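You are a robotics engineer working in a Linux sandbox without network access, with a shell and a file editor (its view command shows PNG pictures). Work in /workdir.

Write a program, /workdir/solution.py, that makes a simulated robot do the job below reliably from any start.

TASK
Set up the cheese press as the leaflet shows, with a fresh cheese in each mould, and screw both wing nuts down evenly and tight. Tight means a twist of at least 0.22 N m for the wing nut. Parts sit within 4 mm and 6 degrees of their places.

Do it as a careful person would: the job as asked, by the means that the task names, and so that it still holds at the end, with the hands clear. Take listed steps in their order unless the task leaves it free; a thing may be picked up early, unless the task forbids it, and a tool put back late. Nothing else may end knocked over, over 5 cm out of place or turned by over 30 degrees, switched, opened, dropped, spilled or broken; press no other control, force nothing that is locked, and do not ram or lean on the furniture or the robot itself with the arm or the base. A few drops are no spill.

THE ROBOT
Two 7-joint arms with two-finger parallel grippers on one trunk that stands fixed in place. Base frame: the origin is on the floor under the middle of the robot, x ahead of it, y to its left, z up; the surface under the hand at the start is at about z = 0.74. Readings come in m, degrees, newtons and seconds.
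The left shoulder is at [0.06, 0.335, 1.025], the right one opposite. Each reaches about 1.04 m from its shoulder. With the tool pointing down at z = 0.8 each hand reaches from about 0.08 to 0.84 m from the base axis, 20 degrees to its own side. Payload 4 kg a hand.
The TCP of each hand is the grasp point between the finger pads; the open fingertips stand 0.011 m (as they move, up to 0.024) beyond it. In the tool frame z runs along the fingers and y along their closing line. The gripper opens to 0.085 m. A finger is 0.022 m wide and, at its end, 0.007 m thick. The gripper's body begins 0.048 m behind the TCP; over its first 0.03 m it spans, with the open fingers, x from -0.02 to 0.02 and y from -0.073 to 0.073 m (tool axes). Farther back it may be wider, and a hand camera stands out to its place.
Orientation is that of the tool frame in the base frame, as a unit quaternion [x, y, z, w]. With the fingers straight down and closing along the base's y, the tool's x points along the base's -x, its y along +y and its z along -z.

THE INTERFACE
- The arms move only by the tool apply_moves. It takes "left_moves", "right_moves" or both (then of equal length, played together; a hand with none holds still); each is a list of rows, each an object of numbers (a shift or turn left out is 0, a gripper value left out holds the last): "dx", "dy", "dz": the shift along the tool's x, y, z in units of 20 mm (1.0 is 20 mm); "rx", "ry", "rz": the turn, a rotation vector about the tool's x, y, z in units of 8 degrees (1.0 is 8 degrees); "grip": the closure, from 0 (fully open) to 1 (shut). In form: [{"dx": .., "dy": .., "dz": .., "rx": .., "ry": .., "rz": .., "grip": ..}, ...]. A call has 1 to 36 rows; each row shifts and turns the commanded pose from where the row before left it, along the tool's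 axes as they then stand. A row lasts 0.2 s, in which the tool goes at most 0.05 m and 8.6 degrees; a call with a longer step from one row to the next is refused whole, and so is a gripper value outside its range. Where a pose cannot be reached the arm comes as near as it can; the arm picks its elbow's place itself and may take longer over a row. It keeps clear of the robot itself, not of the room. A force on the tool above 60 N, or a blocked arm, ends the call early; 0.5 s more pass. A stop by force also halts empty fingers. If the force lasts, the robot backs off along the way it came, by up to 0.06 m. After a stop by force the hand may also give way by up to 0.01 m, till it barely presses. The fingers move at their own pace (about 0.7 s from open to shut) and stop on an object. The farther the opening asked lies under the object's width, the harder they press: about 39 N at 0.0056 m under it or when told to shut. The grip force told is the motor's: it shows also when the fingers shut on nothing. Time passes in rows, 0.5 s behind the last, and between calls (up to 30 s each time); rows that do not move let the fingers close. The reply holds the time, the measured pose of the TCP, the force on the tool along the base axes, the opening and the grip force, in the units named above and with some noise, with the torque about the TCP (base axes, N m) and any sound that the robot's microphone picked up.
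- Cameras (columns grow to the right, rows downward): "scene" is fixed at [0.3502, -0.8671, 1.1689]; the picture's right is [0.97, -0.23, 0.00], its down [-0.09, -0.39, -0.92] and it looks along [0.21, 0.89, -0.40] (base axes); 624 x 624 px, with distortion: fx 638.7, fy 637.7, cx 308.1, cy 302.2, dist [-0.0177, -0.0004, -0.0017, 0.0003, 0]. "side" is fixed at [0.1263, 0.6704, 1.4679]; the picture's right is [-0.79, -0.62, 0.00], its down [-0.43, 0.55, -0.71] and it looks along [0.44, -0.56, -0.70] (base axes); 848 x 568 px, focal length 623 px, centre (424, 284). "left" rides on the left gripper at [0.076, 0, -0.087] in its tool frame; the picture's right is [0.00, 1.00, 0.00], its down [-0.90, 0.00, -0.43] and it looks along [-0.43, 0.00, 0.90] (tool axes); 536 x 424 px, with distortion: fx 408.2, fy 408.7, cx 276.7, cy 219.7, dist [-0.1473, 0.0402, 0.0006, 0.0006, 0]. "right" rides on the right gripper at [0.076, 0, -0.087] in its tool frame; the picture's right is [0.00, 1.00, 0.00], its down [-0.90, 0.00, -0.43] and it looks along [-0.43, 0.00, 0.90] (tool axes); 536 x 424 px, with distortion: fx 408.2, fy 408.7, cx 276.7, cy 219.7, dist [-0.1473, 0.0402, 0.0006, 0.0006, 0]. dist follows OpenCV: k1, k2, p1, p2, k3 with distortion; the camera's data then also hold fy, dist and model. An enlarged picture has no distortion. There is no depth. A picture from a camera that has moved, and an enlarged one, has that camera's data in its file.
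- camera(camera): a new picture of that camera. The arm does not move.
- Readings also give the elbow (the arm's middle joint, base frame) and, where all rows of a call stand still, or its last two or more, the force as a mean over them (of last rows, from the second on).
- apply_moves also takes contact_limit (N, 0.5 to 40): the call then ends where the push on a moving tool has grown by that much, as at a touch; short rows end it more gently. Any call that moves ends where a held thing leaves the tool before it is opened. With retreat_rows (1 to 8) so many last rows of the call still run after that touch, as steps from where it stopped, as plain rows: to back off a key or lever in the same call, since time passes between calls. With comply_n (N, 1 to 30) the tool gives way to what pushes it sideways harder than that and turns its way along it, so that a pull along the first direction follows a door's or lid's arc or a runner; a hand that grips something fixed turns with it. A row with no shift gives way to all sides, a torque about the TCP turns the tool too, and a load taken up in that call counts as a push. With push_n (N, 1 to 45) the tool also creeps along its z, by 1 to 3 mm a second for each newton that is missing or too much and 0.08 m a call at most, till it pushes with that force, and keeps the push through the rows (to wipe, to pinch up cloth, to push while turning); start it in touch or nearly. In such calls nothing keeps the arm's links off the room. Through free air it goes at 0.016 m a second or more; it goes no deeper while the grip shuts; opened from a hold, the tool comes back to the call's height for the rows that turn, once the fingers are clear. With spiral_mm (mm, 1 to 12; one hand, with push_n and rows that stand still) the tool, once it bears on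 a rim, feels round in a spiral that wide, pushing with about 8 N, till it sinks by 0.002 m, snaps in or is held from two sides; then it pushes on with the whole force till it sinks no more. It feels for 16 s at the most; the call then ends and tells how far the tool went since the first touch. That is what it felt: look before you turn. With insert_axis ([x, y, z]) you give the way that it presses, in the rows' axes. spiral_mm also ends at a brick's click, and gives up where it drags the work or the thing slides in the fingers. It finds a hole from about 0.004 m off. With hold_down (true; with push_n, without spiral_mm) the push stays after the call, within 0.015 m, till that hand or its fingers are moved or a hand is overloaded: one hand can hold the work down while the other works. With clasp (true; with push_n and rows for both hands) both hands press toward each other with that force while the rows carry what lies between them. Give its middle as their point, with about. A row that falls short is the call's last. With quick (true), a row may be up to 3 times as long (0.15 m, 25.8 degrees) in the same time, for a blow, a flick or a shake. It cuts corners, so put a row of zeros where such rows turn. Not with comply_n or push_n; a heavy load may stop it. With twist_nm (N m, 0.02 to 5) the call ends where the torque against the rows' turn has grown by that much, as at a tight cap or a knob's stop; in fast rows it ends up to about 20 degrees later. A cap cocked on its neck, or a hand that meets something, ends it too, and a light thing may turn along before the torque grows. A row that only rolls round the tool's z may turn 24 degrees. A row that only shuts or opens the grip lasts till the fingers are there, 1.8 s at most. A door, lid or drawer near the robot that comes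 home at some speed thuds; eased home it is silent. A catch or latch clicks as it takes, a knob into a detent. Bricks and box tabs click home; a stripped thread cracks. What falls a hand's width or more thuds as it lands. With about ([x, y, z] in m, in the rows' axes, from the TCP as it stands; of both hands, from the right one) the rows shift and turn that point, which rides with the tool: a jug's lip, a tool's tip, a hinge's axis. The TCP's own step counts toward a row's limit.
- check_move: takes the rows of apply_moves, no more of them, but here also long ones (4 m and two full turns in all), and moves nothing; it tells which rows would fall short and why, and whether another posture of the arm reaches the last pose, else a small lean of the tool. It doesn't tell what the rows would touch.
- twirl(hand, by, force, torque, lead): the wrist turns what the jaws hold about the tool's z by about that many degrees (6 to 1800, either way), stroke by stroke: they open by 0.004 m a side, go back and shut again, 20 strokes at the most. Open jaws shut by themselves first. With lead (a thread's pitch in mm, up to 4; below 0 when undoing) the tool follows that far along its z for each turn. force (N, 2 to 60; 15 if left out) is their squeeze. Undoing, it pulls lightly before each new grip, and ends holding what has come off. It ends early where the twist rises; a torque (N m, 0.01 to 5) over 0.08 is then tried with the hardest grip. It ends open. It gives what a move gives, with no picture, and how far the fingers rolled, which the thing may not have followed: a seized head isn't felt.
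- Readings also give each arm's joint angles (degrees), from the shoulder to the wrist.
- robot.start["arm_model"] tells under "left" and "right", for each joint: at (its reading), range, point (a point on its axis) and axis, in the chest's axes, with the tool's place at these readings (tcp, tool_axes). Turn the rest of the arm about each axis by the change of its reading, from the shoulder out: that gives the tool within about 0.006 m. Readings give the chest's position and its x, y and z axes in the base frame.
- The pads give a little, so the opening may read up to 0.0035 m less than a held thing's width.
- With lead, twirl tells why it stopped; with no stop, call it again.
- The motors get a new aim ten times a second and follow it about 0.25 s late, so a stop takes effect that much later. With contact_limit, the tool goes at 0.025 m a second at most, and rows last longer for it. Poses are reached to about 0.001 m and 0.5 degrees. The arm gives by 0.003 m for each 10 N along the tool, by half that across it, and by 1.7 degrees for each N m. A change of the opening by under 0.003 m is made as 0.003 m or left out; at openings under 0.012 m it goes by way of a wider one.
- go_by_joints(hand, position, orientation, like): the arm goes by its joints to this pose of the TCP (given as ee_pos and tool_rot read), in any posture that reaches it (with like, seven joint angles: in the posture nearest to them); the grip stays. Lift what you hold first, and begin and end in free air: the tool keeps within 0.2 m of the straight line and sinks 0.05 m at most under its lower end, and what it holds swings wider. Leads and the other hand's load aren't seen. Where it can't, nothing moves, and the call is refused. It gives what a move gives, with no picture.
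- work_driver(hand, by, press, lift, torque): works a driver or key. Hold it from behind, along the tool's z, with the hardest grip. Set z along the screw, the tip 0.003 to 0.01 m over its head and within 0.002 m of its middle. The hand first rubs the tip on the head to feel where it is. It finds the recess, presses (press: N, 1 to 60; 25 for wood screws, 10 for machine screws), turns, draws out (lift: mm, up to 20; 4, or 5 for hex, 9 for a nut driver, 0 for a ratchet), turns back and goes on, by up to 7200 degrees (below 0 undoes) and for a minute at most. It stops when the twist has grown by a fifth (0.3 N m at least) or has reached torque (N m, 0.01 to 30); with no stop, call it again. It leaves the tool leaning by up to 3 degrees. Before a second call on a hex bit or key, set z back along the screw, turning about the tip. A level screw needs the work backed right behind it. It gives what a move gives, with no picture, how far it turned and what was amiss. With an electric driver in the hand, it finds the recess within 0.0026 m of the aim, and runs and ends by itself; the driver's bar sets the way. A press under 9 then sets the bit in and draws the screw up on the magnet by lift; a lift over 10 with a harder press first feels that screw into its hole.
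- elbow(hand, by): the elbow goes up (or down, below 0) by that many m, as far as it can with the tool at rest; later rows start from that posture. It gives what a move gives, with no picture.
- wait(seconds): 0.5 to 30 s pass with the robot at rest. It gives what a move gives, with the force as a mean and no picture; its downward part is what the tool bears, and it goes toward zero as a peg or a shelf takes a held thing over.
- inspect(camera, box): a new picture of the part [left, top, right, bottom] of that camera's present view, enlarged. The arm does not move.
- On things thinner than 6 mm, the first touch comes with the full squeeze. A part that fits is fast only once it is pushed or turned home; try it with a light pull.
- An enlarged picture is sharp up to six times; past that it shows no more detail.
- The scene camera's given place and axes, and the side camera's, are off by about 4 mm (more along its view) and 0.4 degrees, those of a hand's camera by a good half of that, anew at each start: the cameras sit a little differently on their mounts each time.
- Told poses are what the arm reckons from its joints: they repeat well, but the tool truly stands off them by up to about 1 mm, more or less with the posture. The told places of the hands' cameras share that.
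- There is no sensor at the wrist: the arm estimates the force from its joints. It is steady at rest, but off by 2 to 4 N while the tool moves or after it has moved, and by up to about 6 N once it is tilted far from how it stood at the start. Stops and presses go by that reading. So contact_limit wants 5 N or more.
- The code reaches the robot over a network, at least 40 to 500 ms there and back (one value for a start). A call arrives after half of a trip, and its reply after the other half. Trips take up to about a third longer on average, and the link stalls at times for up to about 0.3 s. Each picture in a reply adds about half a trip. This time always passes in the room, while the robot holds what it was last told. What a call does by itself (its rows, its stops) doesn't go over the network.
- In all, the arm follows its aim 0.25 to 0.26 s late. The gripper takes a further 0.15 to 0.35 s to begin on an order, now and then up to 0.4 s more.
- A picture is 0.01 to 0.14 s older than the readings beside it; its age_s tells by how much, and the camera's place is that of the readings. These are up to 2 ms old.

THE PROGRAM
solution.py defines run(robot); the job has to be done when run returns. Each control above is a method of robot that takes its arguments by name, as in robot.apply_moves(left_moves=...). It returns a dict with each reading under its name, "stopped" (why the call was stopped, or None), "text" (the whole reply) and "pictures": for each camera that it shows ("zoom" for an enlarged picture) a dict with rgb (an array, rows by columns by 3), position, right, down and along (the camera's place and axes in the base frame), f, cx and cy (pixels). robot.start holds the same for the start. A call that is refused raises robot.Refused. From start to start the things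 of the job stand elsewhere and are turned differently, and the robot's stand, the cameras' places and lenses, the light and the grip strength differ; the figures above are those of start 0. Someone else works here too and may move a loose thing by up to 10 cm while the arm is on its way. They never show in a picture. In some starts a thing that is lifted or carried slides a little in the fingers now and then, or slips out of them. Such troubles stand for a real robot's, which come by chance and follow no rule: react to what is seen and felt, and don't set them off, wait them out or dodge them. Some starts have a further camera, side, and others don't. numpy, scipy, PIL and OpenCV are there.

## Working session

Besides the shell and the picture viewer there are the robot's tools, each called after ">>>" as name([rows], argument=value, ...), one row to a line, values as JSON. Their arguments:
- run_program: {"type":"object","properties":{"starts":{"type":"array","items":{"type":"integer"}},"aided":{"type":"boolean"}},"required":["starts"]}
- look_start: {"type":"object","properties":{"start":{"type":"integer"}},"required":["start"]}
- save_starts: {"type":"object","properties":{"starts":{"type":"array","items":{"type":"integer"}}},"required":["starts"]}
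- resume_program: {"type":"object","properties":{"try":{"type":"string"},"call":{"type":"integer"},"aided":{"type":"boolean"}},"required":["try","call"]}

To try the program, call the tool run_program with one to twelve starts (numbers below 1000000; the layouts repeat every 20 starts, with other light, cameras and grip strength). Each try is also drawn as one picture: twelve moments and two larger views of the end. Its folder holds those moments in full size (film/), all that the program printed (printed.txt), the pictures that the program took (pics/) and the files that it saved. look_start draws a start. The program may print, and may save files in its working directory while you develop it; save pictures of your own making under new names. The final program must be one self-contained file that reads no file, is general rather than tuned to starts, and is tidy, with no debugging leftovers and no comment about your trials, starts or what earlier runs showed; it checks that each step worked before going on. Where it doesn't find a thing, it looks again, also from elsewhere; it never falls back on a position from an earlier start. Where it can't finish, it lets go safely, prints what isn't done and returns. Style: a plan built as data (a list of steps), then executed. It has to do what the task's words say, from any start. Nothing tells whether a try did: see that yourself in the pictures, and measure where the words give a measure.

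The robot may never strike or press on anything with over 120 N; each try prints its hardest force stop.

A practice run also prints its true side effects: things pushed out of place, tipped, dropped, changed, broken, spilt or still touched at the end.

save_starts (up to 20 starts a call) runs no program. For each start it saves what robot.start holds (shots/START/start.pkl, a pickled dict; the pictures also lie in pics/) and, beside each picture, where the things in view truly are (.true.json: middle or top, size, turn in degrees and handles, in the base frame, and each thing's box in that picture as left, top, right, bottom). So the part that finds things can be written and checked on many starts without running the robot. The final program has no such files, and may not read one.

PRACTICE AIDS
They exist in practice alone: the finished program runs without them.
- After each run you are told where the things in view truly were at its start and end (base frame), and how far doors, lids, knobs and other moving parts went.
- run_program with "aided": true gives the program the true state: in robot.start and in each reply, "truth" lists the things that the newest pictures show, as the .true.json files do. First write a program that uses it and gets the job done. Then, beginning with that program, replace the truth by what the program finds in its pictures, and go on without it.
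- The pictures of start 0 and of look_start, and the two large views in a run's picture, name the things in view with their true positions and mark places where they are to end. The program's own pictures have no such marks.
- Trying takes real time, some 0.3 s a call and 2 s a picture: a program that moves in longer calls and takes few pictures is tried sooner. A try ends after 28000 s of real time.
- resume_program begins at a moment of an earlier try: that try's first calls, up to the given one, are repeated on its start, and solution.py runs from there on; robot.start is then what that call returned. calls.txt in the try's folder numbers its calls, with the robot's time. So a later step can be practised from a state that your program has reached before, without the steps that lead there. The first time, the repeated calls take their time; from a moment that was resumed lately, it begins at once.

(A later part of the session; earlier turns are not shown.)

```bash
cd /workdir && wc -l src/*.py && cat src/a_geometry.py src/b_parts.py
```

```text
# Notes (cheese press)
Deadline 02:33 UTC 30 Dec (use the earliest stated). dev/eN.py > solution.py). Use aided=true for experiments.
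  236 src/a_geometry.py
  178 src/b_parts.py
  290 src/c_vision.py
  182 src/d_arm.py
  145 src/e_room.py
  150 src/f_planner.py
 1181 total
"""Sets up the cheese press: finds every part with the hand cameras, stacks the parts in the
leaflet's order and screws both wing nuts down in turns until they are tight.

Lengths are in metres and angles in degrees, except in the part models, which are in millimetres.
"""
import itertools
from collections import namedtuple

import cv2
import numpy as np
from scipy.spatial.transform import Rotation

MM = 0.001
TABLE = 0.74
X, Y, Z = np.eye(3)


class Trouble(Exception):
    """A step did not work out; it may be tried again."""


class GiveUp(Exception):
    """The job cannot go on."""


# ------------------------------------------------------------------------------------ geometry

def spin(axis, degrees):
    return cv2.Rodrigues(np.radians(degrees) * np.asarray(axis, float))[0]


def turn_of(matrix):
    """The rotation vector of a matrix, in degrees."""
    return np.degrees(Rotation.from_matrix(matrix).as_rotvec())


def wrap(angle, period=360.0):
    return (angle + period / 2) % period - period / 2


def bearing(vector):
    return np.degrees(np.arctan2(vector[1], vector[0]))


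def norm(vector):
    return np.linalg.norm(vector, axis=-1)


def unit(vector):
    return vector / np.maximum(norm(vector), 1e-12)[..., None]


def level(vector):
    return np.array([vector[0], vector[1], 0.0])


class Pose:
    """A frame: its origin p and its axes, the columns of R."""

    def __init__(self, p=(0, 0, 0), R=np.eye(3)):
        self.p, self.R = np.array(p, float), R

    @staticmethod
    def flat(x, y, z, yaw=0.0):
        return Pose((x, y, z), spin(Z, yaw))

    def __matmul__(self, other):
        return Pose(self(other.p), self.R @ other.R)

    def __call__(self, points):
        return points @ self.R.T + self.p

    def local(self, points):
        return (points - self.p) @ self.R

    def inverse(self):
        return Pose(-self.p @ self.R, self.R.T)

    def shifted(self, shift):
        return Pose(self.p + shift, self.R)

    def turned(self, vector, about=None):
        """Turned by a rotation vector in degrees, about its origin or another point."""
        R = spin(vector, 1.0)
        about = self.p if about is None else about
        return Pose(about + R @ (self.p - about), R @ self.R)

    @property
    def yaw(self):
        return bearing(self.R[:, 0])

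    @property
    def tilt(self):
        return np.degrees(np.arccos(np.clip(self.R[2, 2], -1, 1)))


class Prism:
    """A convex outline drawn out along z."""

    def __init__(self, outline, low, high, pose):
        sides = np.roll(outline, -1, 0) - outline
        normals = unit(np.c_[sides[:, 1], -sides[:, 0]])
        normals *= np.sign(((outline - outline.mean(0)) * normals).sum(1))[:, None]
        self.normals = np.vstack([np.c_[normals, np.zeros(len(normals))], Z, -Z])
        self.offsets = np.r_[(normals * outline).sum(1), high, -low]
        self.pose = pose

    def chord(self, points, eye):
        """The share of each line from a point to the eye that runs inside."""
        points, eye = self.pose.local(points), self.pose.local(eye)
        rate = (eye - points) @ self.normals.T
        rate[np.abs(rate) < 1e-12] = 1e-12
        cut = (self.offsets - points @ self.normals.T) / rate
        enter = np.where(rate < 0, cut, 0).max(1).clip(0)
        return (np.where(rate > 0, cut, 1).min(1) - enter).clip(0)


class Drum:
    """An upright cylinder, hollow if it has a bore."""

    def __init__(self, centre, radius, low, high, bore):
        self.centre, self.radius, self.low, self.high, self.bore = centre, radius, low, high, bore

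    def chord(self, points, eye):
        ray = eye - points
        rise = np.where(np.abs(ray[:, 2]) < 1e-12, 1e-12, ray[:, 2])
        ends = np.sort((np.array([self.low, self.high]) - points[:, 2:]) / rise[:, None], 1).clip(0, 1)
        start, run = points[:, :2] - self.centre, ray[:, :2]
        square = (run ** 2).sum(1) + 1e-16
        middle = -(start * run).sum(1) / square

        def inside(radius):
            half = np.sqrt((middle ** 2 - ((start ** 2).sum(1) - radius ** 2) / square).clip(0))
            return (np.minimum(middle + half, ends[:, 1]) - np.maximum(middle - half, ends[:, 0])).clip(0)

        return inside(self.radius) - inside(self.bore)


def rectangle(length, width, at=(0, 0)):
    return np.array([(-1, -1), (1, -1), (1, 1), (-1, 1)]) * (length / 2, width / 2) + at


class Shape:
    """A model in millimetres: edges to look for, solids that hide edges, and points to keep clear of."""

    def __init__(self, spacing):
        self.spacing = spacing
        self.edges = np.zeros((0, 7))
        self.skin, self.bounds = np.zeros((0, 3)), None
        self.walls, self.solids = [], []

    def add_edges(self, points, tangents, weight):
        if weight:
            rows = np.c_[points * MM, np.broadcast_to(tangents, points.shape), np.full(len(points), weight)]
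            self.edges = np.vstack([self.edges, rows])

    def line(self, start, end, weight=1.0, pose=Pose()):
        start, end = pose(np.array(start, float)), pose(np.array(end, float))
        count = max(1, round(norm(end - start) / self.spacing))
        self.add_edges(start + (end - start) * ((np.arange(count) + 0.5) / count)[:, None], unit(end - start), weight)
        return self

    def loop(self, outline, z, weight=1.0, pose=Pose()):
        for a, b in zip(outline, np.roll(outline, -1, 0)):
            self.line((*a, z), (*b, z), weight, pose)
        return self

    def ring(self, radius, z, weight=1.0, at=(0, 0)):
        angle = np.linspace(0, 2 * np.pi, max(16, round(2 * np.pi * radius / self.spacing)), endpoint=False)
        c, s = np.cos(angle), np.sin(angle)
        self.add_edges(np.c_[at[0] + radius * c, at[1] + radius * s, z + 0 * c], np.c_[-s, c, 0 * c], weight)
        return self

    def prism(self, outline, low, high, top=1.0, foot=0.4, pose=Pose()):
        outline = np.array(outline, float)
        self.solids.append(Prism(outline * MM, low * MM, high * MM, Pose(pose.p * MM, pose.R)))
        self.loop(outline, high, top, pose).loop(outline, low, foot, pose)
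        for corner in outline:
            self.line((*corner, low), (*corner, high), min(top, foot), pose)
        rim = np.vstack([np.linspace(a, b, int(norm(b - a) / 5) + 1, endpoint=False)
                         for a, b in zip(outline, np.roll(outline, -1, 0))])
        grid = np.mgrid[rim[:, 0].min():rim[:, 0].max():7, rim[:, 1].min():rim[:, 1].max():7].reshape(2, -1).T
        face = [q for q in grid if cv2.pointPolygonTest(outline.astype(np.float32), tuple(q), False) > 0]
        self.add_skin(rim, low, high, face, pose)
        return self

    def block(self, length, width, low, high, weight=1.0, at=(0, 0)):
        """A wooden block with its edges chamfered by 2 mm."""
        self.prism(rectangle(length, width, at), low + 2, high - 2, top=weight, foot=weight / 2)
        return self.prism(rectangle(length - 4, width - 4, at), high - 2, high, top=weight / 2, foot=0)

    def drum(self, radius, low, high, top=1.0, foot=0.4, side=0.7, bore=0.0, at=(0, 0)):
        self.solids.append(Drum(np.array(at) * MM, radius * MM, low * MM, high * MM, bore * MM))
        self.ring(radius, high, top, at).ring(radius, low, foot, at)
        if side:
            count = max(1, round((high - low) / self.spacing))
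            heights = low + (high - low) * (np.arange(count) + 0.5) / count
            self.walls.append((np.array(at) * MM, radius * MM, heights * MM, side))
        circles = []
        for r in np.arange(radius, bore, -6):
            angle = np.linspace(0, 2 * np.pi, int(r * 1.4) + 4, endpoint=False)
            circles.append(np.c_[np.cos(angle), np.sin(angle)] * r + at)
        self.add_skin(circles[0], low, high, np.vstack(circles), Pose())
        return self

    def add_skin(self, rim, low, high, face, pose):
        layers = [np.c_[rim, np.full(len(rim), z)] for z in np.linspace(low, high, int((high - low) / 12) + 2)]
        layers.append(np.c_[np.reshape(face, (-1, 2)), np.full(len(face), high)])
        self.skin = np.vstack([self.skin, pose(np.vstack(layers)) * MM])
        self.bounds = np.array([self.skin.min(0), self.skin.max(0)])

    def outline(self, eye):
        """Points, tangents and weights of the edges, with the round walls' outlines as seen from eye."""
        rows = [self.edges]
        for centre, radius, heights, weight in self.walls:
            distance = norm(eye[:2] - centre)
            if distance > 1.5 * radius:
                for sign in (-1, 1):
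                    angle = np.radians(bearing(eye[:2] - centre)) + sign * np.arccos(radius / distance)
                    x, y = centre + radius * np.array([np.cos(angle), np.sin(angle)])
                    rows.append(np.array([(x, y, z, 0, 0, 1, weight) for z in heights]))
        rows = np.vstack(rows)
        return rows[:, :3], rows[:, 3:6], rows[:, 6]

    def may_hide(self, points, eye):
        """Whether the box round the shape meets the box round the lines of sight, up to the shape's top."""
        if not len(self.skin):
            return bool(self.solids)
        low, high = self.bounds
        tops = points + (eye - points) * ((high[2] - points[:, 2:]) / (eye[2] - points[:, 2:])).clip(0, 1)
        ends = np.vstack([points, tops if eye[2] > high[2] else eye])
        return (ends.min(0) < high).all() and (ends.max(0) > low).all()

    def depth_inside(self, points, eye):
        """How far the line of sight from each point runs through this shape."""
        return sum(solid.chord(points, eye) for solid in self.solids) * norm(eye - points)


# --------------------------------------------------------------------------------------- parts

ROD, RING = 0.115, 0.046
BASE_TOP, ROD_TOP = 0.026, 0.158
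WING = [(9, 2.3), (18, 4.5), (24, 13.5), (23, 21.5), (16, 22.6), (7.5, 11.5)]
THREAD_PITCH = 0.00125


def base_shape():
    shape = Shape(5).block(290, 136, 0, 26)
    shape.spacing = 2.5
    for at in itertools.product((-55, 55), (-54, 54)):
        shape.block(28, 10, 24, 34, 0.7, at)
    for side in (-1, 1):
        shape.block(10, 36, 24, 34, 0.7, (side * 97.5, 0))
        shape.drum(7, 26, 33, top=0, foot=0, side=0, at=(side * 115, 0))
        shape.drum(4, 33, 157, top=0, foot=0, side=0.6, at=(side * 115, 0)).ring(3, 158, 1.0, (side * 115, 0))
    return shape


def pan_shape():
    shape = Shape(4).prism(rectangle(182, 94), 1, 3, top=0, foot=0.3)
    for side in (-1, 1):
        shape.prism(rectangle(182, 2, (0, side * 46)), 3, 19, top=0, foot=0)
        shape.prism(rectangle(2, 90, (side * 90, 0)), 3, 19, top=0, foot=0)
    return shape.loop(rectangle(182, 94), 19).loop(rectangle(178, 90), 19, 0.6).loop(rectangle(178, 90), 3, 0.6)


def board_shape():
    shape = Shape(3.5).prism(rectangle(173, 85), 0, 8)
    for x in (-46, 46):
        shape.drum(35, 8, 13, top=0.8, foot=0.4, side=0, bore=32, at=(x, 0))
        shape.ring(32, 13, 0.8, (x, 0)).ring(32, 8, 0.4, (x, 0))
    return shape.drum(7, 8, 35, top=0.5, foot=0.3, side=0.5).ring(6, 36, 0.5)


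def bar_shape():
    shape = Shape(4).prism(rectangle(276, 34), 0, 20)
    shape.spacing = 1.3
    return shape.ring(5.2, 20, 1.0, (-115, 0)).ring(5.2, 20, 1.0, (115, 0))


def nut_shape():
    shape = Shape(1.3).drum(9, 0, 12, top=0.7, foot=0.7, bore=4.2).ring(4.2, 12, 0.5)
    for side in (-1, 1):
        shape.prism(np.array(WING) * (side, 1), -2.5, 2.5, top=1, foot=1, pose=Pose(R=spin(X, 90)))
    return shape


def rest_shape():
    shape = Shape(2.5).block(92, 44, 0, 8)
    for x in (-25, 25):
        shape.drum(8.5, 8, 17, top=0, foot=0, side=0, at=(x, 0)).drum(3, 17, 22, top=0.6, foot=0, side=0, at=(x, 0))
    return shape


def leaflet_shape():
    shape = Shape(7).line((-210, 0, 1), (210, 0, 1))
    card = Pose(R=spin(X, 63))
    shape.prism(rectangle(420, 297, (0, 148.5)), -2, 0, top=0, foot=0, pose=card)
    for x in (-210, 210):
        shape.line((x, 0, 0), (x, 297, 0), 1.0, card)
    return shape


# How a part's frame sits over the table in the ways that it may rest.
UPRIGHT = Pose()
ON_POST = Pose((0, 0, 0.017))
NUT_LYING = Pose((0, -0.011, 0.009), spin(X, -90))

# A colour is brightness, red over green and green over blue, in logs and relative to the table.
Colour = namedtuple("Colour", "mean spread spots")


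class Kind:
    """A sort of thing: period is the turn after which it looks the same (0 if round), rests how it may lie."""

    def __init__(self, name, shape, period, colours=(), rests=(UPRIGHT,)):
        self.name, self.shape, self.period, self.colours, self.rests = name, shape, period, colours, rests


def spots_round(radius, z, at=(0, 0)):
    return [(at[0] + radius * np.cos(a), at[1] + radius * np.sin(a), z) for a in np.arange(8) * np.pi / 4]


def spots_over(xs, ys, z):
    return list(itertools.product(xs, ys, [z]))


ORANGE = (0.14, 0.135, 0.16), (0.25, 0.06, 0.11)
DARK_WOOD = (-0.45, 0.19, 0.0), (0.3, 0.1, 0.17)
BLACK = (-1.9, 0.35, 0.1), (0.6, 0.4, 0.5)
WHITE = (0.6, -0.2, -0.28), (0.45, 0.1, 0.12)
BRASS = (-0.05, 0.13, 1.1), (0.55, 0.15, 0.45)
BARE_TABLE = (-0.1, 0.02, 0.02), (0.4, 0.09, 0.1)

BASE = Kind("base", base_shape(), 180, [
    Colour(*ORANGE, spots_over((-130, -80, -30, 30, 80, 130), (-55, -30, 30, 55), 26)),
    Colour(*DARK_WOOD, spots_over((-55, 55), (-54, 54), 34) + spots_over((-97.5, 97.5), (0,), 34))])
PAN = Kind("whey pan", pan_shape(), 180, [
    Colour((0.4, -0.15, -0.27), (0.6, 0.17, 0.15), spots_over((-75, -40, 0, 40, 75), (-30, 0, 30), 4))])
BOARD = Kind("draining board", board_shape(), 180, [
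    Colour((0.48, -0.02, 0.01), (0.25, 0.07, 0.09), spots_over((-78, -46, -18, 18, 46, 78), (-35, -5, 5, 35), 8))])
MOULD = Kind("mould", Shape(2.5).drum(30, 0, 50, bore=27.6).ring(27.6, 50).ring(27.6, 0, 0.4), 0, [
    Colour((0.5, -0.2, -0.28), (0.55, 0.12, 0.15), spots_round(27.5, 50))])
CHEESE = Kind("cheese", Shape(2.5).drum(25.5, 2, 42, top=0.6).drum(23, 42, 44, foot=0, side=0), 0, [
    Colour((0.7, -0.13, 0.04), (0.25, 0.08, 0.11), spots_round(17, 44) + spots_round(7, 44))])
FOLLOWER = Kind("follower", Shape(2).drum(26, 0, 12).drum(8, 12, 29, top=0.5).ring(6, 31), 0, [
    Colour((0.42, 0.0, 0.05), (0.2, 0.05, 0.08), spots_round(19, 12)), Colour(*BARE_TABLE, spots_round(36, 0))])
PUSHER = Kind("pusher block", Shape(2).drum(19, 0, 30, bore=9.5).ring(9.5, 30), 0, [
    Colour(*DARK_WOOD, spots_round(14, 30)), Colour(*BLACK, spots_round(3, 30)), Colour(*BARE_TABLE, spots_round(34, 0))])
BAR = Kind("crossbar", bar_shape(), 180, [
    Colour(*ORANGE, spots_over((-130, -90, -45, 0, 45, 90, 130), (-9, 9), 20)),
    Colour((-1.2, 0.3, 0.3), (0.8, 0.4, 0.5), spots_over((-115, 115), (0,), 20))])
WASHER = Kind("washer", Shape(1.3).drum(14, 0, 4, bore=4.5).ring(4.5, 4), 0, [
    Colour((0.4, -0.16, -0.26), (0.65, 0.17, 0.14), spots_round(9, 4))], (ON_POST, UPRIGHT))
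NUT = Kind("wing nut", nut_shape(), 180, [
    Colour(*BRASS, [(-18, 0, 15), (-14, 0, 9), (0, 0, 6), (14, 0, 9), (18, 0, 15)])], (NUT_LYING, UPRIGHT))
REST = Kind("washer rest", rest_shape(), 180)
LEAFLET = Kind("leaflet", leaflet_shape(), 360, [
    Colour(*WHITE, spots_over(range(-200, 201, 25), (6,), 4)),
    Colour(*BARE_TABLE, spots_over((-225, 225), (5, 10), 4) + spots_over((-150, -50, 50, 150), (-10,), 4))])
ROD_END = Kind("rod", Shape(0.8).drum(4, -28, -1, top=0.3, foot=0, side=0.5).ring(3, 0), 0)


# ------------------------------------------------------------------------------- the hand's body

FULL_OPENING = 0.0853
PAD_HALF = 0.011
WRIST = 0.3094


def fingertip(opening):
    """How far the fingertips stand beyond the TCP."""
    return np.sqrt(0.057 ** 2 - max(opening / 2 - 0.0063, 0) ** 2) - 0.033


def hand_boxes(opening):
    """Boxes (lowest and highest corner, tool frame) that cover the hand; the first two are the pads."""
    half, tip = opening / 2, fingertip(opening)
    fingers = [((-PAD_HALF, half, tip - 0.0375), (PAD_HALF, half + 0.007, tip)),
               ((-0.008, half + 0.007, tip - 0.041), (0.008, half + 0.0135, tip - 0.007)),
               ((-0.019, half, -0.048), (0.019, half + 0.029, tip - 0.039)),
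               ((-0.019, 0.0, -0.1), (0.019, 0.063 + 0.26 * half, -0.045))]
    boxes = []
    for low, high in fingers:
        boxes += [(low, high), ((low[0], -high[1], low[2]), (high[0], -low[1], high[2]))]
    return np.array(boxes + [((-0.038, -0.038, -0.135), (0.038, 0.038, -0.078)),
                             ((-0.054, -0.018, -0.125), (-0.03, 0.018, -0.081)),
                             ((0.03, -0.016, -0.12), (0.099, 0.016, -0.082)),
                             ((-0.046, -0.046, -0.172), (0.078, 0.046, -0.133)),
                             ((-0.048, -0.048, -0.35), (0.048, 0.048, -0.17))])


BOX_MARGINS = np.array([1, 1, 1.5, 1.5, 3, 3, 5, 5, 6, 6, 7, 10, 18]) * MM


def finger_shape(opening):
    """The fingers as they block the hand camera's view."""
    shape = Shape(1)
    for low, high in hand_boxes(opening)[:8]:
        outline = rectangle(*(high - low + 0.0016)[:2], (high + low)[:2] / 2)
        shape.solids.append(Prism(outline, low[2], high[2] + 0.0008, Pose()))
    return shape


def pad_strips(opening):
    """The light strips on the pads' sides that face the camera."""
    shape, half, tip = Shape(1.2), opening / MM / 2, fingertip(opening) / MM
    for side in (-1, 1):
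        inner, outer = side * (half + 1.4), side * (half + 6.5)
        outline = (inner, 3.2), (outer, 3.2), (outer, 37.2), (inner, 37.2)
        corners = [(11.2, y, tip - back) for y, back in outline]
        for a, b, weight in zip(corners, np.roll(corners, -1, 0), (4, 1, 4, 1)):
            shape.line(a, b, weight)
    return shape
```

```bash
cd /workdir && cat src/c_vision.py
```

```text
# -------------------------------------------------------------------------------------- vision

Fit = namedtuple("Fit", "pose quality seen doubt")


def freedom(shifts=(), turns=(), lever=(0, 0, 0)):
    """The ways a pose may be off, each at its full range: shifts, and turns about a point lever behind it."""
    rows = [(*shift, 0, 0, 0) for shift in shifts] + [(*np.cross(np.radians(turn), lever), *turn) for turn in turns]
    return np.array(rows, float)


def displaced(pose, twist):
    return pose.turned(twist[3:]).shifted(twist[:3])


def motions(free, levers):
    return free[:, None, :3] + np.cross(np.radians(free[:, None, 3:]), levers)


def doubt_of(shape, pose, free, firmness):
    """How far the shape's edges may be off, in the mean."""
    moves = motions(free, shape.edges[:, :3] @ pose.R.T)
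    metric = np.einsum("inc,jnc->ij", moves, moves) / moves.shape[1]
    return np.sqrt(np.trace(np.linalg.solve(firmness + 3 * np.eye(len(free)), metric)))


def sample(image, pixels):
    shape = pixels.shape[:-1]
    pixels = pixels.astype(np.float32).reshape(shape[0], -1, 2)
    values = cv2.remap(image, pixels, None, cv2.INTER_LINEAR, borderMode=cv2.BORDER_REPLICATE)
    return values.reshape(shape + image.shape[2:])


def edge_field(image, floor):
    """Each pixel's edge as a vector at twice the angle of its normal, near unit length where it is clear."""
    dx, dy = (cv2.Sobel(image, -1, *order) / 8 for order in ((1, 0), (0, 1)))
    xx, yy, xy = (dx * dx).sum(2), (dy * dy).sum(2), (dx * dy).sum(2)
    return np.dstack([xx - yy, 2 * xy]) / (xx + yy + floor ** 2)[..., None]


def doubled(normals):
    return np.c_[normals[:, 0] ** 2 - normals[:, 1] ** 2, 2 * normals[:, 0] * normals[:, 1]]


def camera_pose(picture):
    u, _, v = np.linalg.svd(np.c_[picture["right"], picture["down"], picture["along"]])
    return Pose(picture["position"], u @ v)


class Sight:
    """What the camera of a picture can see from a pose; screens are the (shape, pose) pairs in its way."""

    def __init__(self, picture, camera, screens=()):
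        self.camera, self.screens = camera, list(screens)
        self.focal = np.array([picture["f"], picture.get("fy", picture["f"])])
        self.centre = np.array([picture["cx"], picture["cy"]]) - 0.5
        self.lens = picture.get("dist", np.zeros(5))
        self.size = np.array(picture["rgb"].shape[1::-1])

    def project(self, points):
        local = self.camera.local(points)
        flat = (local[..., :2] / np.maximum(local[..., 2:], 0.01)).clip(-1.3, 1.3)
        x, y = flat[..., 0], flat[..., 1]
        square = x * x + y * y
        k1, k2, p1, p2, k3 = self.lens
        bent = flat * (1 + square * (k1 + square * (k2 + square * k3)))[..., None]
        bent += np.stack([2 * p1 * x * y + p2 * (square + 2 * x * x), p1 * (square + 2 * y * y) + 2 * p2 * x * y], -1)
        return bent * self.focal + self.centre

    def framed(self, pixels, margin=4):
        return ((pixels > margin) & (pixels < self.size - 1 - margin)).all(-1)

    def shows(self, points, screens=()):
        shown = self.framed(self.project(points))
        for shape, pose in [*self.screens, *screens]:
            if not shown.any():
                break
            ends, eye = pose.local(points[shown]), pose.local(self.camera.p)
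            if shape.may_hide(ends, eye):
                shown[shown] = shape.depth_inside(ends, eye) < 0.0008
        return shown


class View(Sight):
    """A sight with its picture."""

    def __init__(self, picture, camera, screens=()):
        super().__init__(picture, camera, screens)
        self.rgb = cv2.GaussianBlur(picture["rgb"].astype(np.float32), (0, 0), 0.8)
        self.image = np.log(self.rgb + 40)
        self.floor = max(0.02, 3 * np.median(norm(cv2.Sobel(self.image, -1, 1, 0) / 8)))
        self.field = edge_field(self.image, 1.5 * self.floor)

    def colours(self):
        """The picture in the terms of a Colour: the many brown pixels give the table's own."""
        logs = np.log(self.rgb + 8)
        colours = np.dstack([logs.mean(2), -np.diff(logs, axis=2)])
        brown = ((colours > (3.9, 0.08, 0.12)) & (colours < (5.4, 0.38, 0.55))).all(2)
        return colours - (np.median(colours[brown], 0) if brown.any() else 0)


def likeness(colours, colour):
    """From 0 to 1, how well colours match, allowing for the darker, warmer light in the shade."""
    off, shade = (colours - colour.mean) / colour.spread, np.array([-0.25, 0.1, 0.12]) / colour.spread
    distance = (off ** 2).sum(-1) - (off @ shade) ** 2 / (1 + shade @ shade)
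    return (1 + distance / 6) ** -3.0


class Trace:
    """The visible edges of a posed shape in one view, and how they move in it with the pose."""

    def __init__(self, view, shape, pose, free, screens):
        points, tangents, weights = shape.outline(pose.local(view.camera.p))
        points, tangents = pose(points), tangents @ pose.R.T
        shown = view.shows(points, [(shape, pose), *screens])
        self.view, self.points, self.tangents, self.weights = view, points[shown], tangents[shown], weights[shown]
        self.origin, self.free = pose, free
        self.slack = np.hypot(0.7, 0.00025 * view.focal[0] / max(norm(view.camera.p - pose.p), 0.08))
        self.place(pose)

    def place(self, pose):
        move = pose @ self.origin.inverse()
        points, project = move(self.points), self.view.project
        self.pixels = project(points)
        self.along = unit(project(points + self.tangents @ move.R.T * 1e-4) - self.pixels)
        self.normals = self.along[:, ::-1] * (1, -1)
        self.flow = (project(points + 0.01 * motions(self.free, points - pose.p)) - self.pixels) / 0.01
        self.slopes = (self.flow * self.normals).sum(2).T

    def firmness(self, shares=1.0):
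        return (self.slopes.T * self.weights * shares) @ self.slopes / (3 * self.slack ** 2)

    def vote(self, steps, blur):
        """For each trial step in the free ways, the weight of the edges that land on an edge of the picture."""
        field = cv2.GaussianBlur(self.view.field, (0, 0), blur)
        keep = slice(None, None, len(self.weights) // 250 + 1)
        pixels = self.pixels[keep] + np.tensordot(steps, self.flow[:, keep], 1)
        return (sample(field, pixels) * doubled(self.normals[keep])).sum(2) @ self.weights[keep] * keep.step

    def match(self, window):
        """The distance in pixels from each edge to the nearest clear one in the picture, and how clear that is."""
        offsets = np.arange(-2 * window - 1, 2 * window + 1.1, 0.5)
        across = self.pixels[:, None] + offsets[:, None] * self.normals[:, None]
        profile = sum(sample(self.view.image, across + t * self.along[:, None]) for t in (-2, -1, 0, 1, 2)) / 5
        step = norm(profile[:, 2:] - profile[:, :-2])
        left, middle, right = step[:, :-2], step[:, 1:-1], step[:, 2:]
        clear = middle ** 2 / (middle ** 2 + self.view.floor ** 2) * ((middle >= left) & (middle > right))
        clear *= np.sqrt(middle / (middle.max(1, keepdims=True) + 1e-9))
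        best = (clear * np.exp(-0.5 * (offsets[2:-2] / window) ** 2)).argmax(1)
        at = np.arange(len(best)), best
        fraction = (left[at] - right[at]) / np.minimum(left[at] - 2 * middle[at] + right[at], -1e-9) / 2
        return offsets[2:-2][best] + 0.5 * fraction.clip(-1, 1), clear[at]


def trial_steps(slopes, weights):
    """A grid over the free ways, dense where they move the edges much, and its spacing in pixels."""
    strengths, ways = np.linalg.eigh((slopes.T * weights) @ slopes / weights.sum())
    spans, spacing = np.sqrt(strengths.clip(0)), 1.0
    while np.prod(2 * np.round(spans / spacing) + 1) > 4000:
        spacing *= 1.2
    counts = np.round(spans / spacing).astype(int)
    axes = [np.arange(-n, n + 1) / max(n, 1) for n in counts]
    return np.stack(np.meshgrid(*axes), -1).reshape(-1, len(axes)) @ ways.T, spacing


def settle(views, shape, guess, free, screens, step, window):
    """Draws the shape's edges onto the pictures' edges, from the guess moved by step."""
    traces = [Trace(view, shape, displaced(guess, step @ free), free, screens) for view in views]
    traces = [trace for trace in traces if len(trace.weights)]
    if not traces:
        return Fit(guess, 0.0, 0.0, np.inf)
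    for narrowing in (1.0, 0.7, 0.5, 0.3, 0.0, 0.0, 0.0):
        firmness, pull, hits = 0.0, -3.0 * step, 0.0
        for trace in traces:
            trace.place(displaced(guess, step @ free))
            width = max(trace.slack, narrowing * window)
            gaps, clear = trace.match(width + 0.5)
            shares = clear / (1 + (gaps / width / 1.5) ** 2) ** 2
            firmness += trace.firmness(shares)
            pull += (trace.slopes.T * trace.weights * shares) @ gaps / (3 * trace.slack ** 2)
            hits += (trace.weights * clear) @ np.exp(-0.5 * (gaps / trace.slack) ** 2)
        step = step + np.linalg.solve(firmness + 3 * np.eye(len(free)), pull)
    seen = sum(trace.weights.sum() for trace in traces)
    return Fit(displaced(guess, step @ free), hits / (seen + 3), seen / shape.edges[:, 6].sum(),
               doubt_of(shape, guess, free, firmness))


def fit(views, shape, guess, free, screens=()):
    """The pose near the guess at which the shape's edges best match the views."""
    traces = [Trace(view, shape, guess, free, screens) for view in views]
    traces = [trace for trace in traces if len(trace.weights) > 5]
    if not traces:
        return Fit(guess, 0.0, 0.0, np.inf)
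    steps, spacing = trial_steps(np.vstack([t.slopes for t in traces]), np.hstack([t.weights for t in traces]))
    votes = sum(trace.vote(steps, 0.6 * spacing) for trace in traces)
    views = [trace.view for trace in traces]
    fits = [settle(views, shape, guess, free, screens, 0 * steps[0], 3.0)]
    for _ in range(3):
        step = steps[votes.argmax()]
        fits.append(settle(views, shape, guess, free, screens, step, 1.5 * spacing + 1))
        votes[np.abs((steps - step) @ traces[0].slopes.T).mean(1) < spacing + 1] = -np.inf
    return max(fits, key=lambda found: found.quality)


def on_table(kind, rest, shift, turn):
    """The freedom of a part that rests on something level."""
    return freedom([shift * X, shift * Y], [turn * Z] if kind.period or rest.tilt else [])


class Chart:
    """Pictures from above, redrawn on level planes, in which parts are searched all over."""

    CELL = 0.0025

    def __init__(self, views, low, high):
        self.views, self.low = views, np.array(low)
        axes = [np.arange(a, b, self.CELL) for a, b in zip(low, high)]
        self.grid = np.stack(np.meshgrid(*axes), -1)
        self.layers, self.planes = [], {}
        for view in views:
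            u, v = np.meshgrid(*(np.arange(0, n, 4) for n in view.size))
            rays = np.dstack([(np.dstack([u, v]) - view.centre) / view.focal, np.ones(u.shape)]).reshape(-1, 3)
            ends = view.camera(rays * 0.25)
            free = view.shows(ends).reshape(u.shape) | ~view.framed(view.project(ends)).reshape(u.shape)
            free = cv2.resize(cv2.erode(free.astype(np.float32), np.ones((5, 5))), tuple(map(int, view.size)))
            self.layers.append(np.dstack([cv2.GaussianBlur(view.image, (0, 0), 0.6), view.colours(), free]))

    def plane(self, z):
        """The edge field, the colours and what is seen at all, for things at height z."""
        if z not in self.planes:
            points = np.dstack([self.grid, np.full(self.grid.shape[:2], TABLE + z)])
            total = np.zeros(self.grid.shape[:2] + (6,), np.float32)
            for view, layer in zip(self.views, self.layers):
                pixels = view.project(points)
                inside = view.framed(pixels)
                if inside.any():
                    box = np.ix_(*(np.flatnonzero(inside.any(axis)) for axis in (1, 0)))
                    drawn = np.dstack([sample(part.copy(), pixels[box]) for part in (layer[..., :3], layer[..., 3:])])
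                    weight = inside[box] * drawn[..., 6] / (0.1 + norm((pixels[box] - view.centre) / view.focal) ** 2)
                    field = edge_field(drawn[..., :3].copy(), 2.2 * view.floor)
                    total[box] += np.dstack([field, drawn[..., 3:6], np.ones(weight.shape)]) * weight[..., None]
            mean = total[..., :5] / np.maximum(total[..., 5:], 1e-6)
            self.planes[z] = cv2.GaussianBlur(mean[..., :2], (0, 0), 0.7), mean[..., 2:], total[..., 5] > 0.1
        return self.planes[z]

    def gather(self, image, points, values):
        """At each cell, the sum over the points of their values times the image at their offset."""
        cells = np.round(points[:, :2] / self.CELL).astype(int)
        reach = np.abs(cells).max(0)
        stamp = np.zeros((2 * reach[1] + 1, 2 * reach[0] + 1, values.shape[1]), np.float32)
        np.add.at(stamp, tuple((cells + reach).T[::-1]), values)
        padded = cv2.copyMakeBorder(image, *map(int, reach[[1, 1, 0, 0]]), cv2.BORDER_CONSTANT)
        return cv2.matchTemplate(padded, stamp, cv2.TM_CCORR)

    def search(self, kind, rest, count):
        """Places on the table where the kind may rest in this way, the likeliest first, with their scores."""
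        points, tangents, weights = kind.shape.outline(rest.local(Z))
        shown = kind.shape.depth_inside(points, rest.local(Z)) < 0.0008
        points, tangents = rest(points), tangents @ rest.R.T
        shown &= (np.abs(tangents[:, 2]) < 0.2) & (weights >= 0.5) & (points[:, 2] < 0.07)
        points, tangents, weights = points[shown], tangents[shown], weights[shown] / weights[shown].sum()
        heights = np.round(points[:, 2] / 0.004) * 0.004
        tints = []
        for colour in kind.colours:
            spots = rest(np.array(colour.spots) * MM)
            _, colours, known = self.plane(np.round(spots[:, 2].mean() / 0.004) * 0.004)
            tints.append(((likeness(colours, colour) * known).astype(np.float32), spots))
        radius = norm(points[:, :2]).max()
        period = 360 if rest.tilt else kind.period
        yaws = np.arange(0, period, np.degrees(2.4 * self.CELL / radius)) if period else [0.0]
        if kind is LEAFLET:
            yaws = np.arange(-120, -59, 2.0)
        best, best_yaw = np.zeros(self.grid.shape[:2]), np.zeros(self.grid.shape[:2])
        for yaw in yaws:
            turn = Pose(R=spin(Z, yaw))
            stamps = -doubled(turn(tangents)) * weights[:, None]
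            edges = sum(self.gather(self.plane(z)[0], turn(points[heights == z]), stamps[heights == z])
                        for z in np.unique(heights))
            tones = [self.gather(image, turn(spots), np.full((len(spots), 1), 1 / len(spots))) for image, spots in tints]
            score = edges * np.prod(np.add(tones, 0.02), 0) ** (1 / len(tones))
            best_yaw[score > best] = yaw
            best = np.maximum(best, score)
        found = []
        for _ in range(count):
            cell = np.unravel_index(best.argmax(), best.shape)
            found.append((best[cell], Pose.flat(*self.grid[cell], TABLE, best_yaw[cell]) @ rest))
            best[norm(self.grid - self.grid[cell]) < min(radius, 0.03)] = 0
        return found
```

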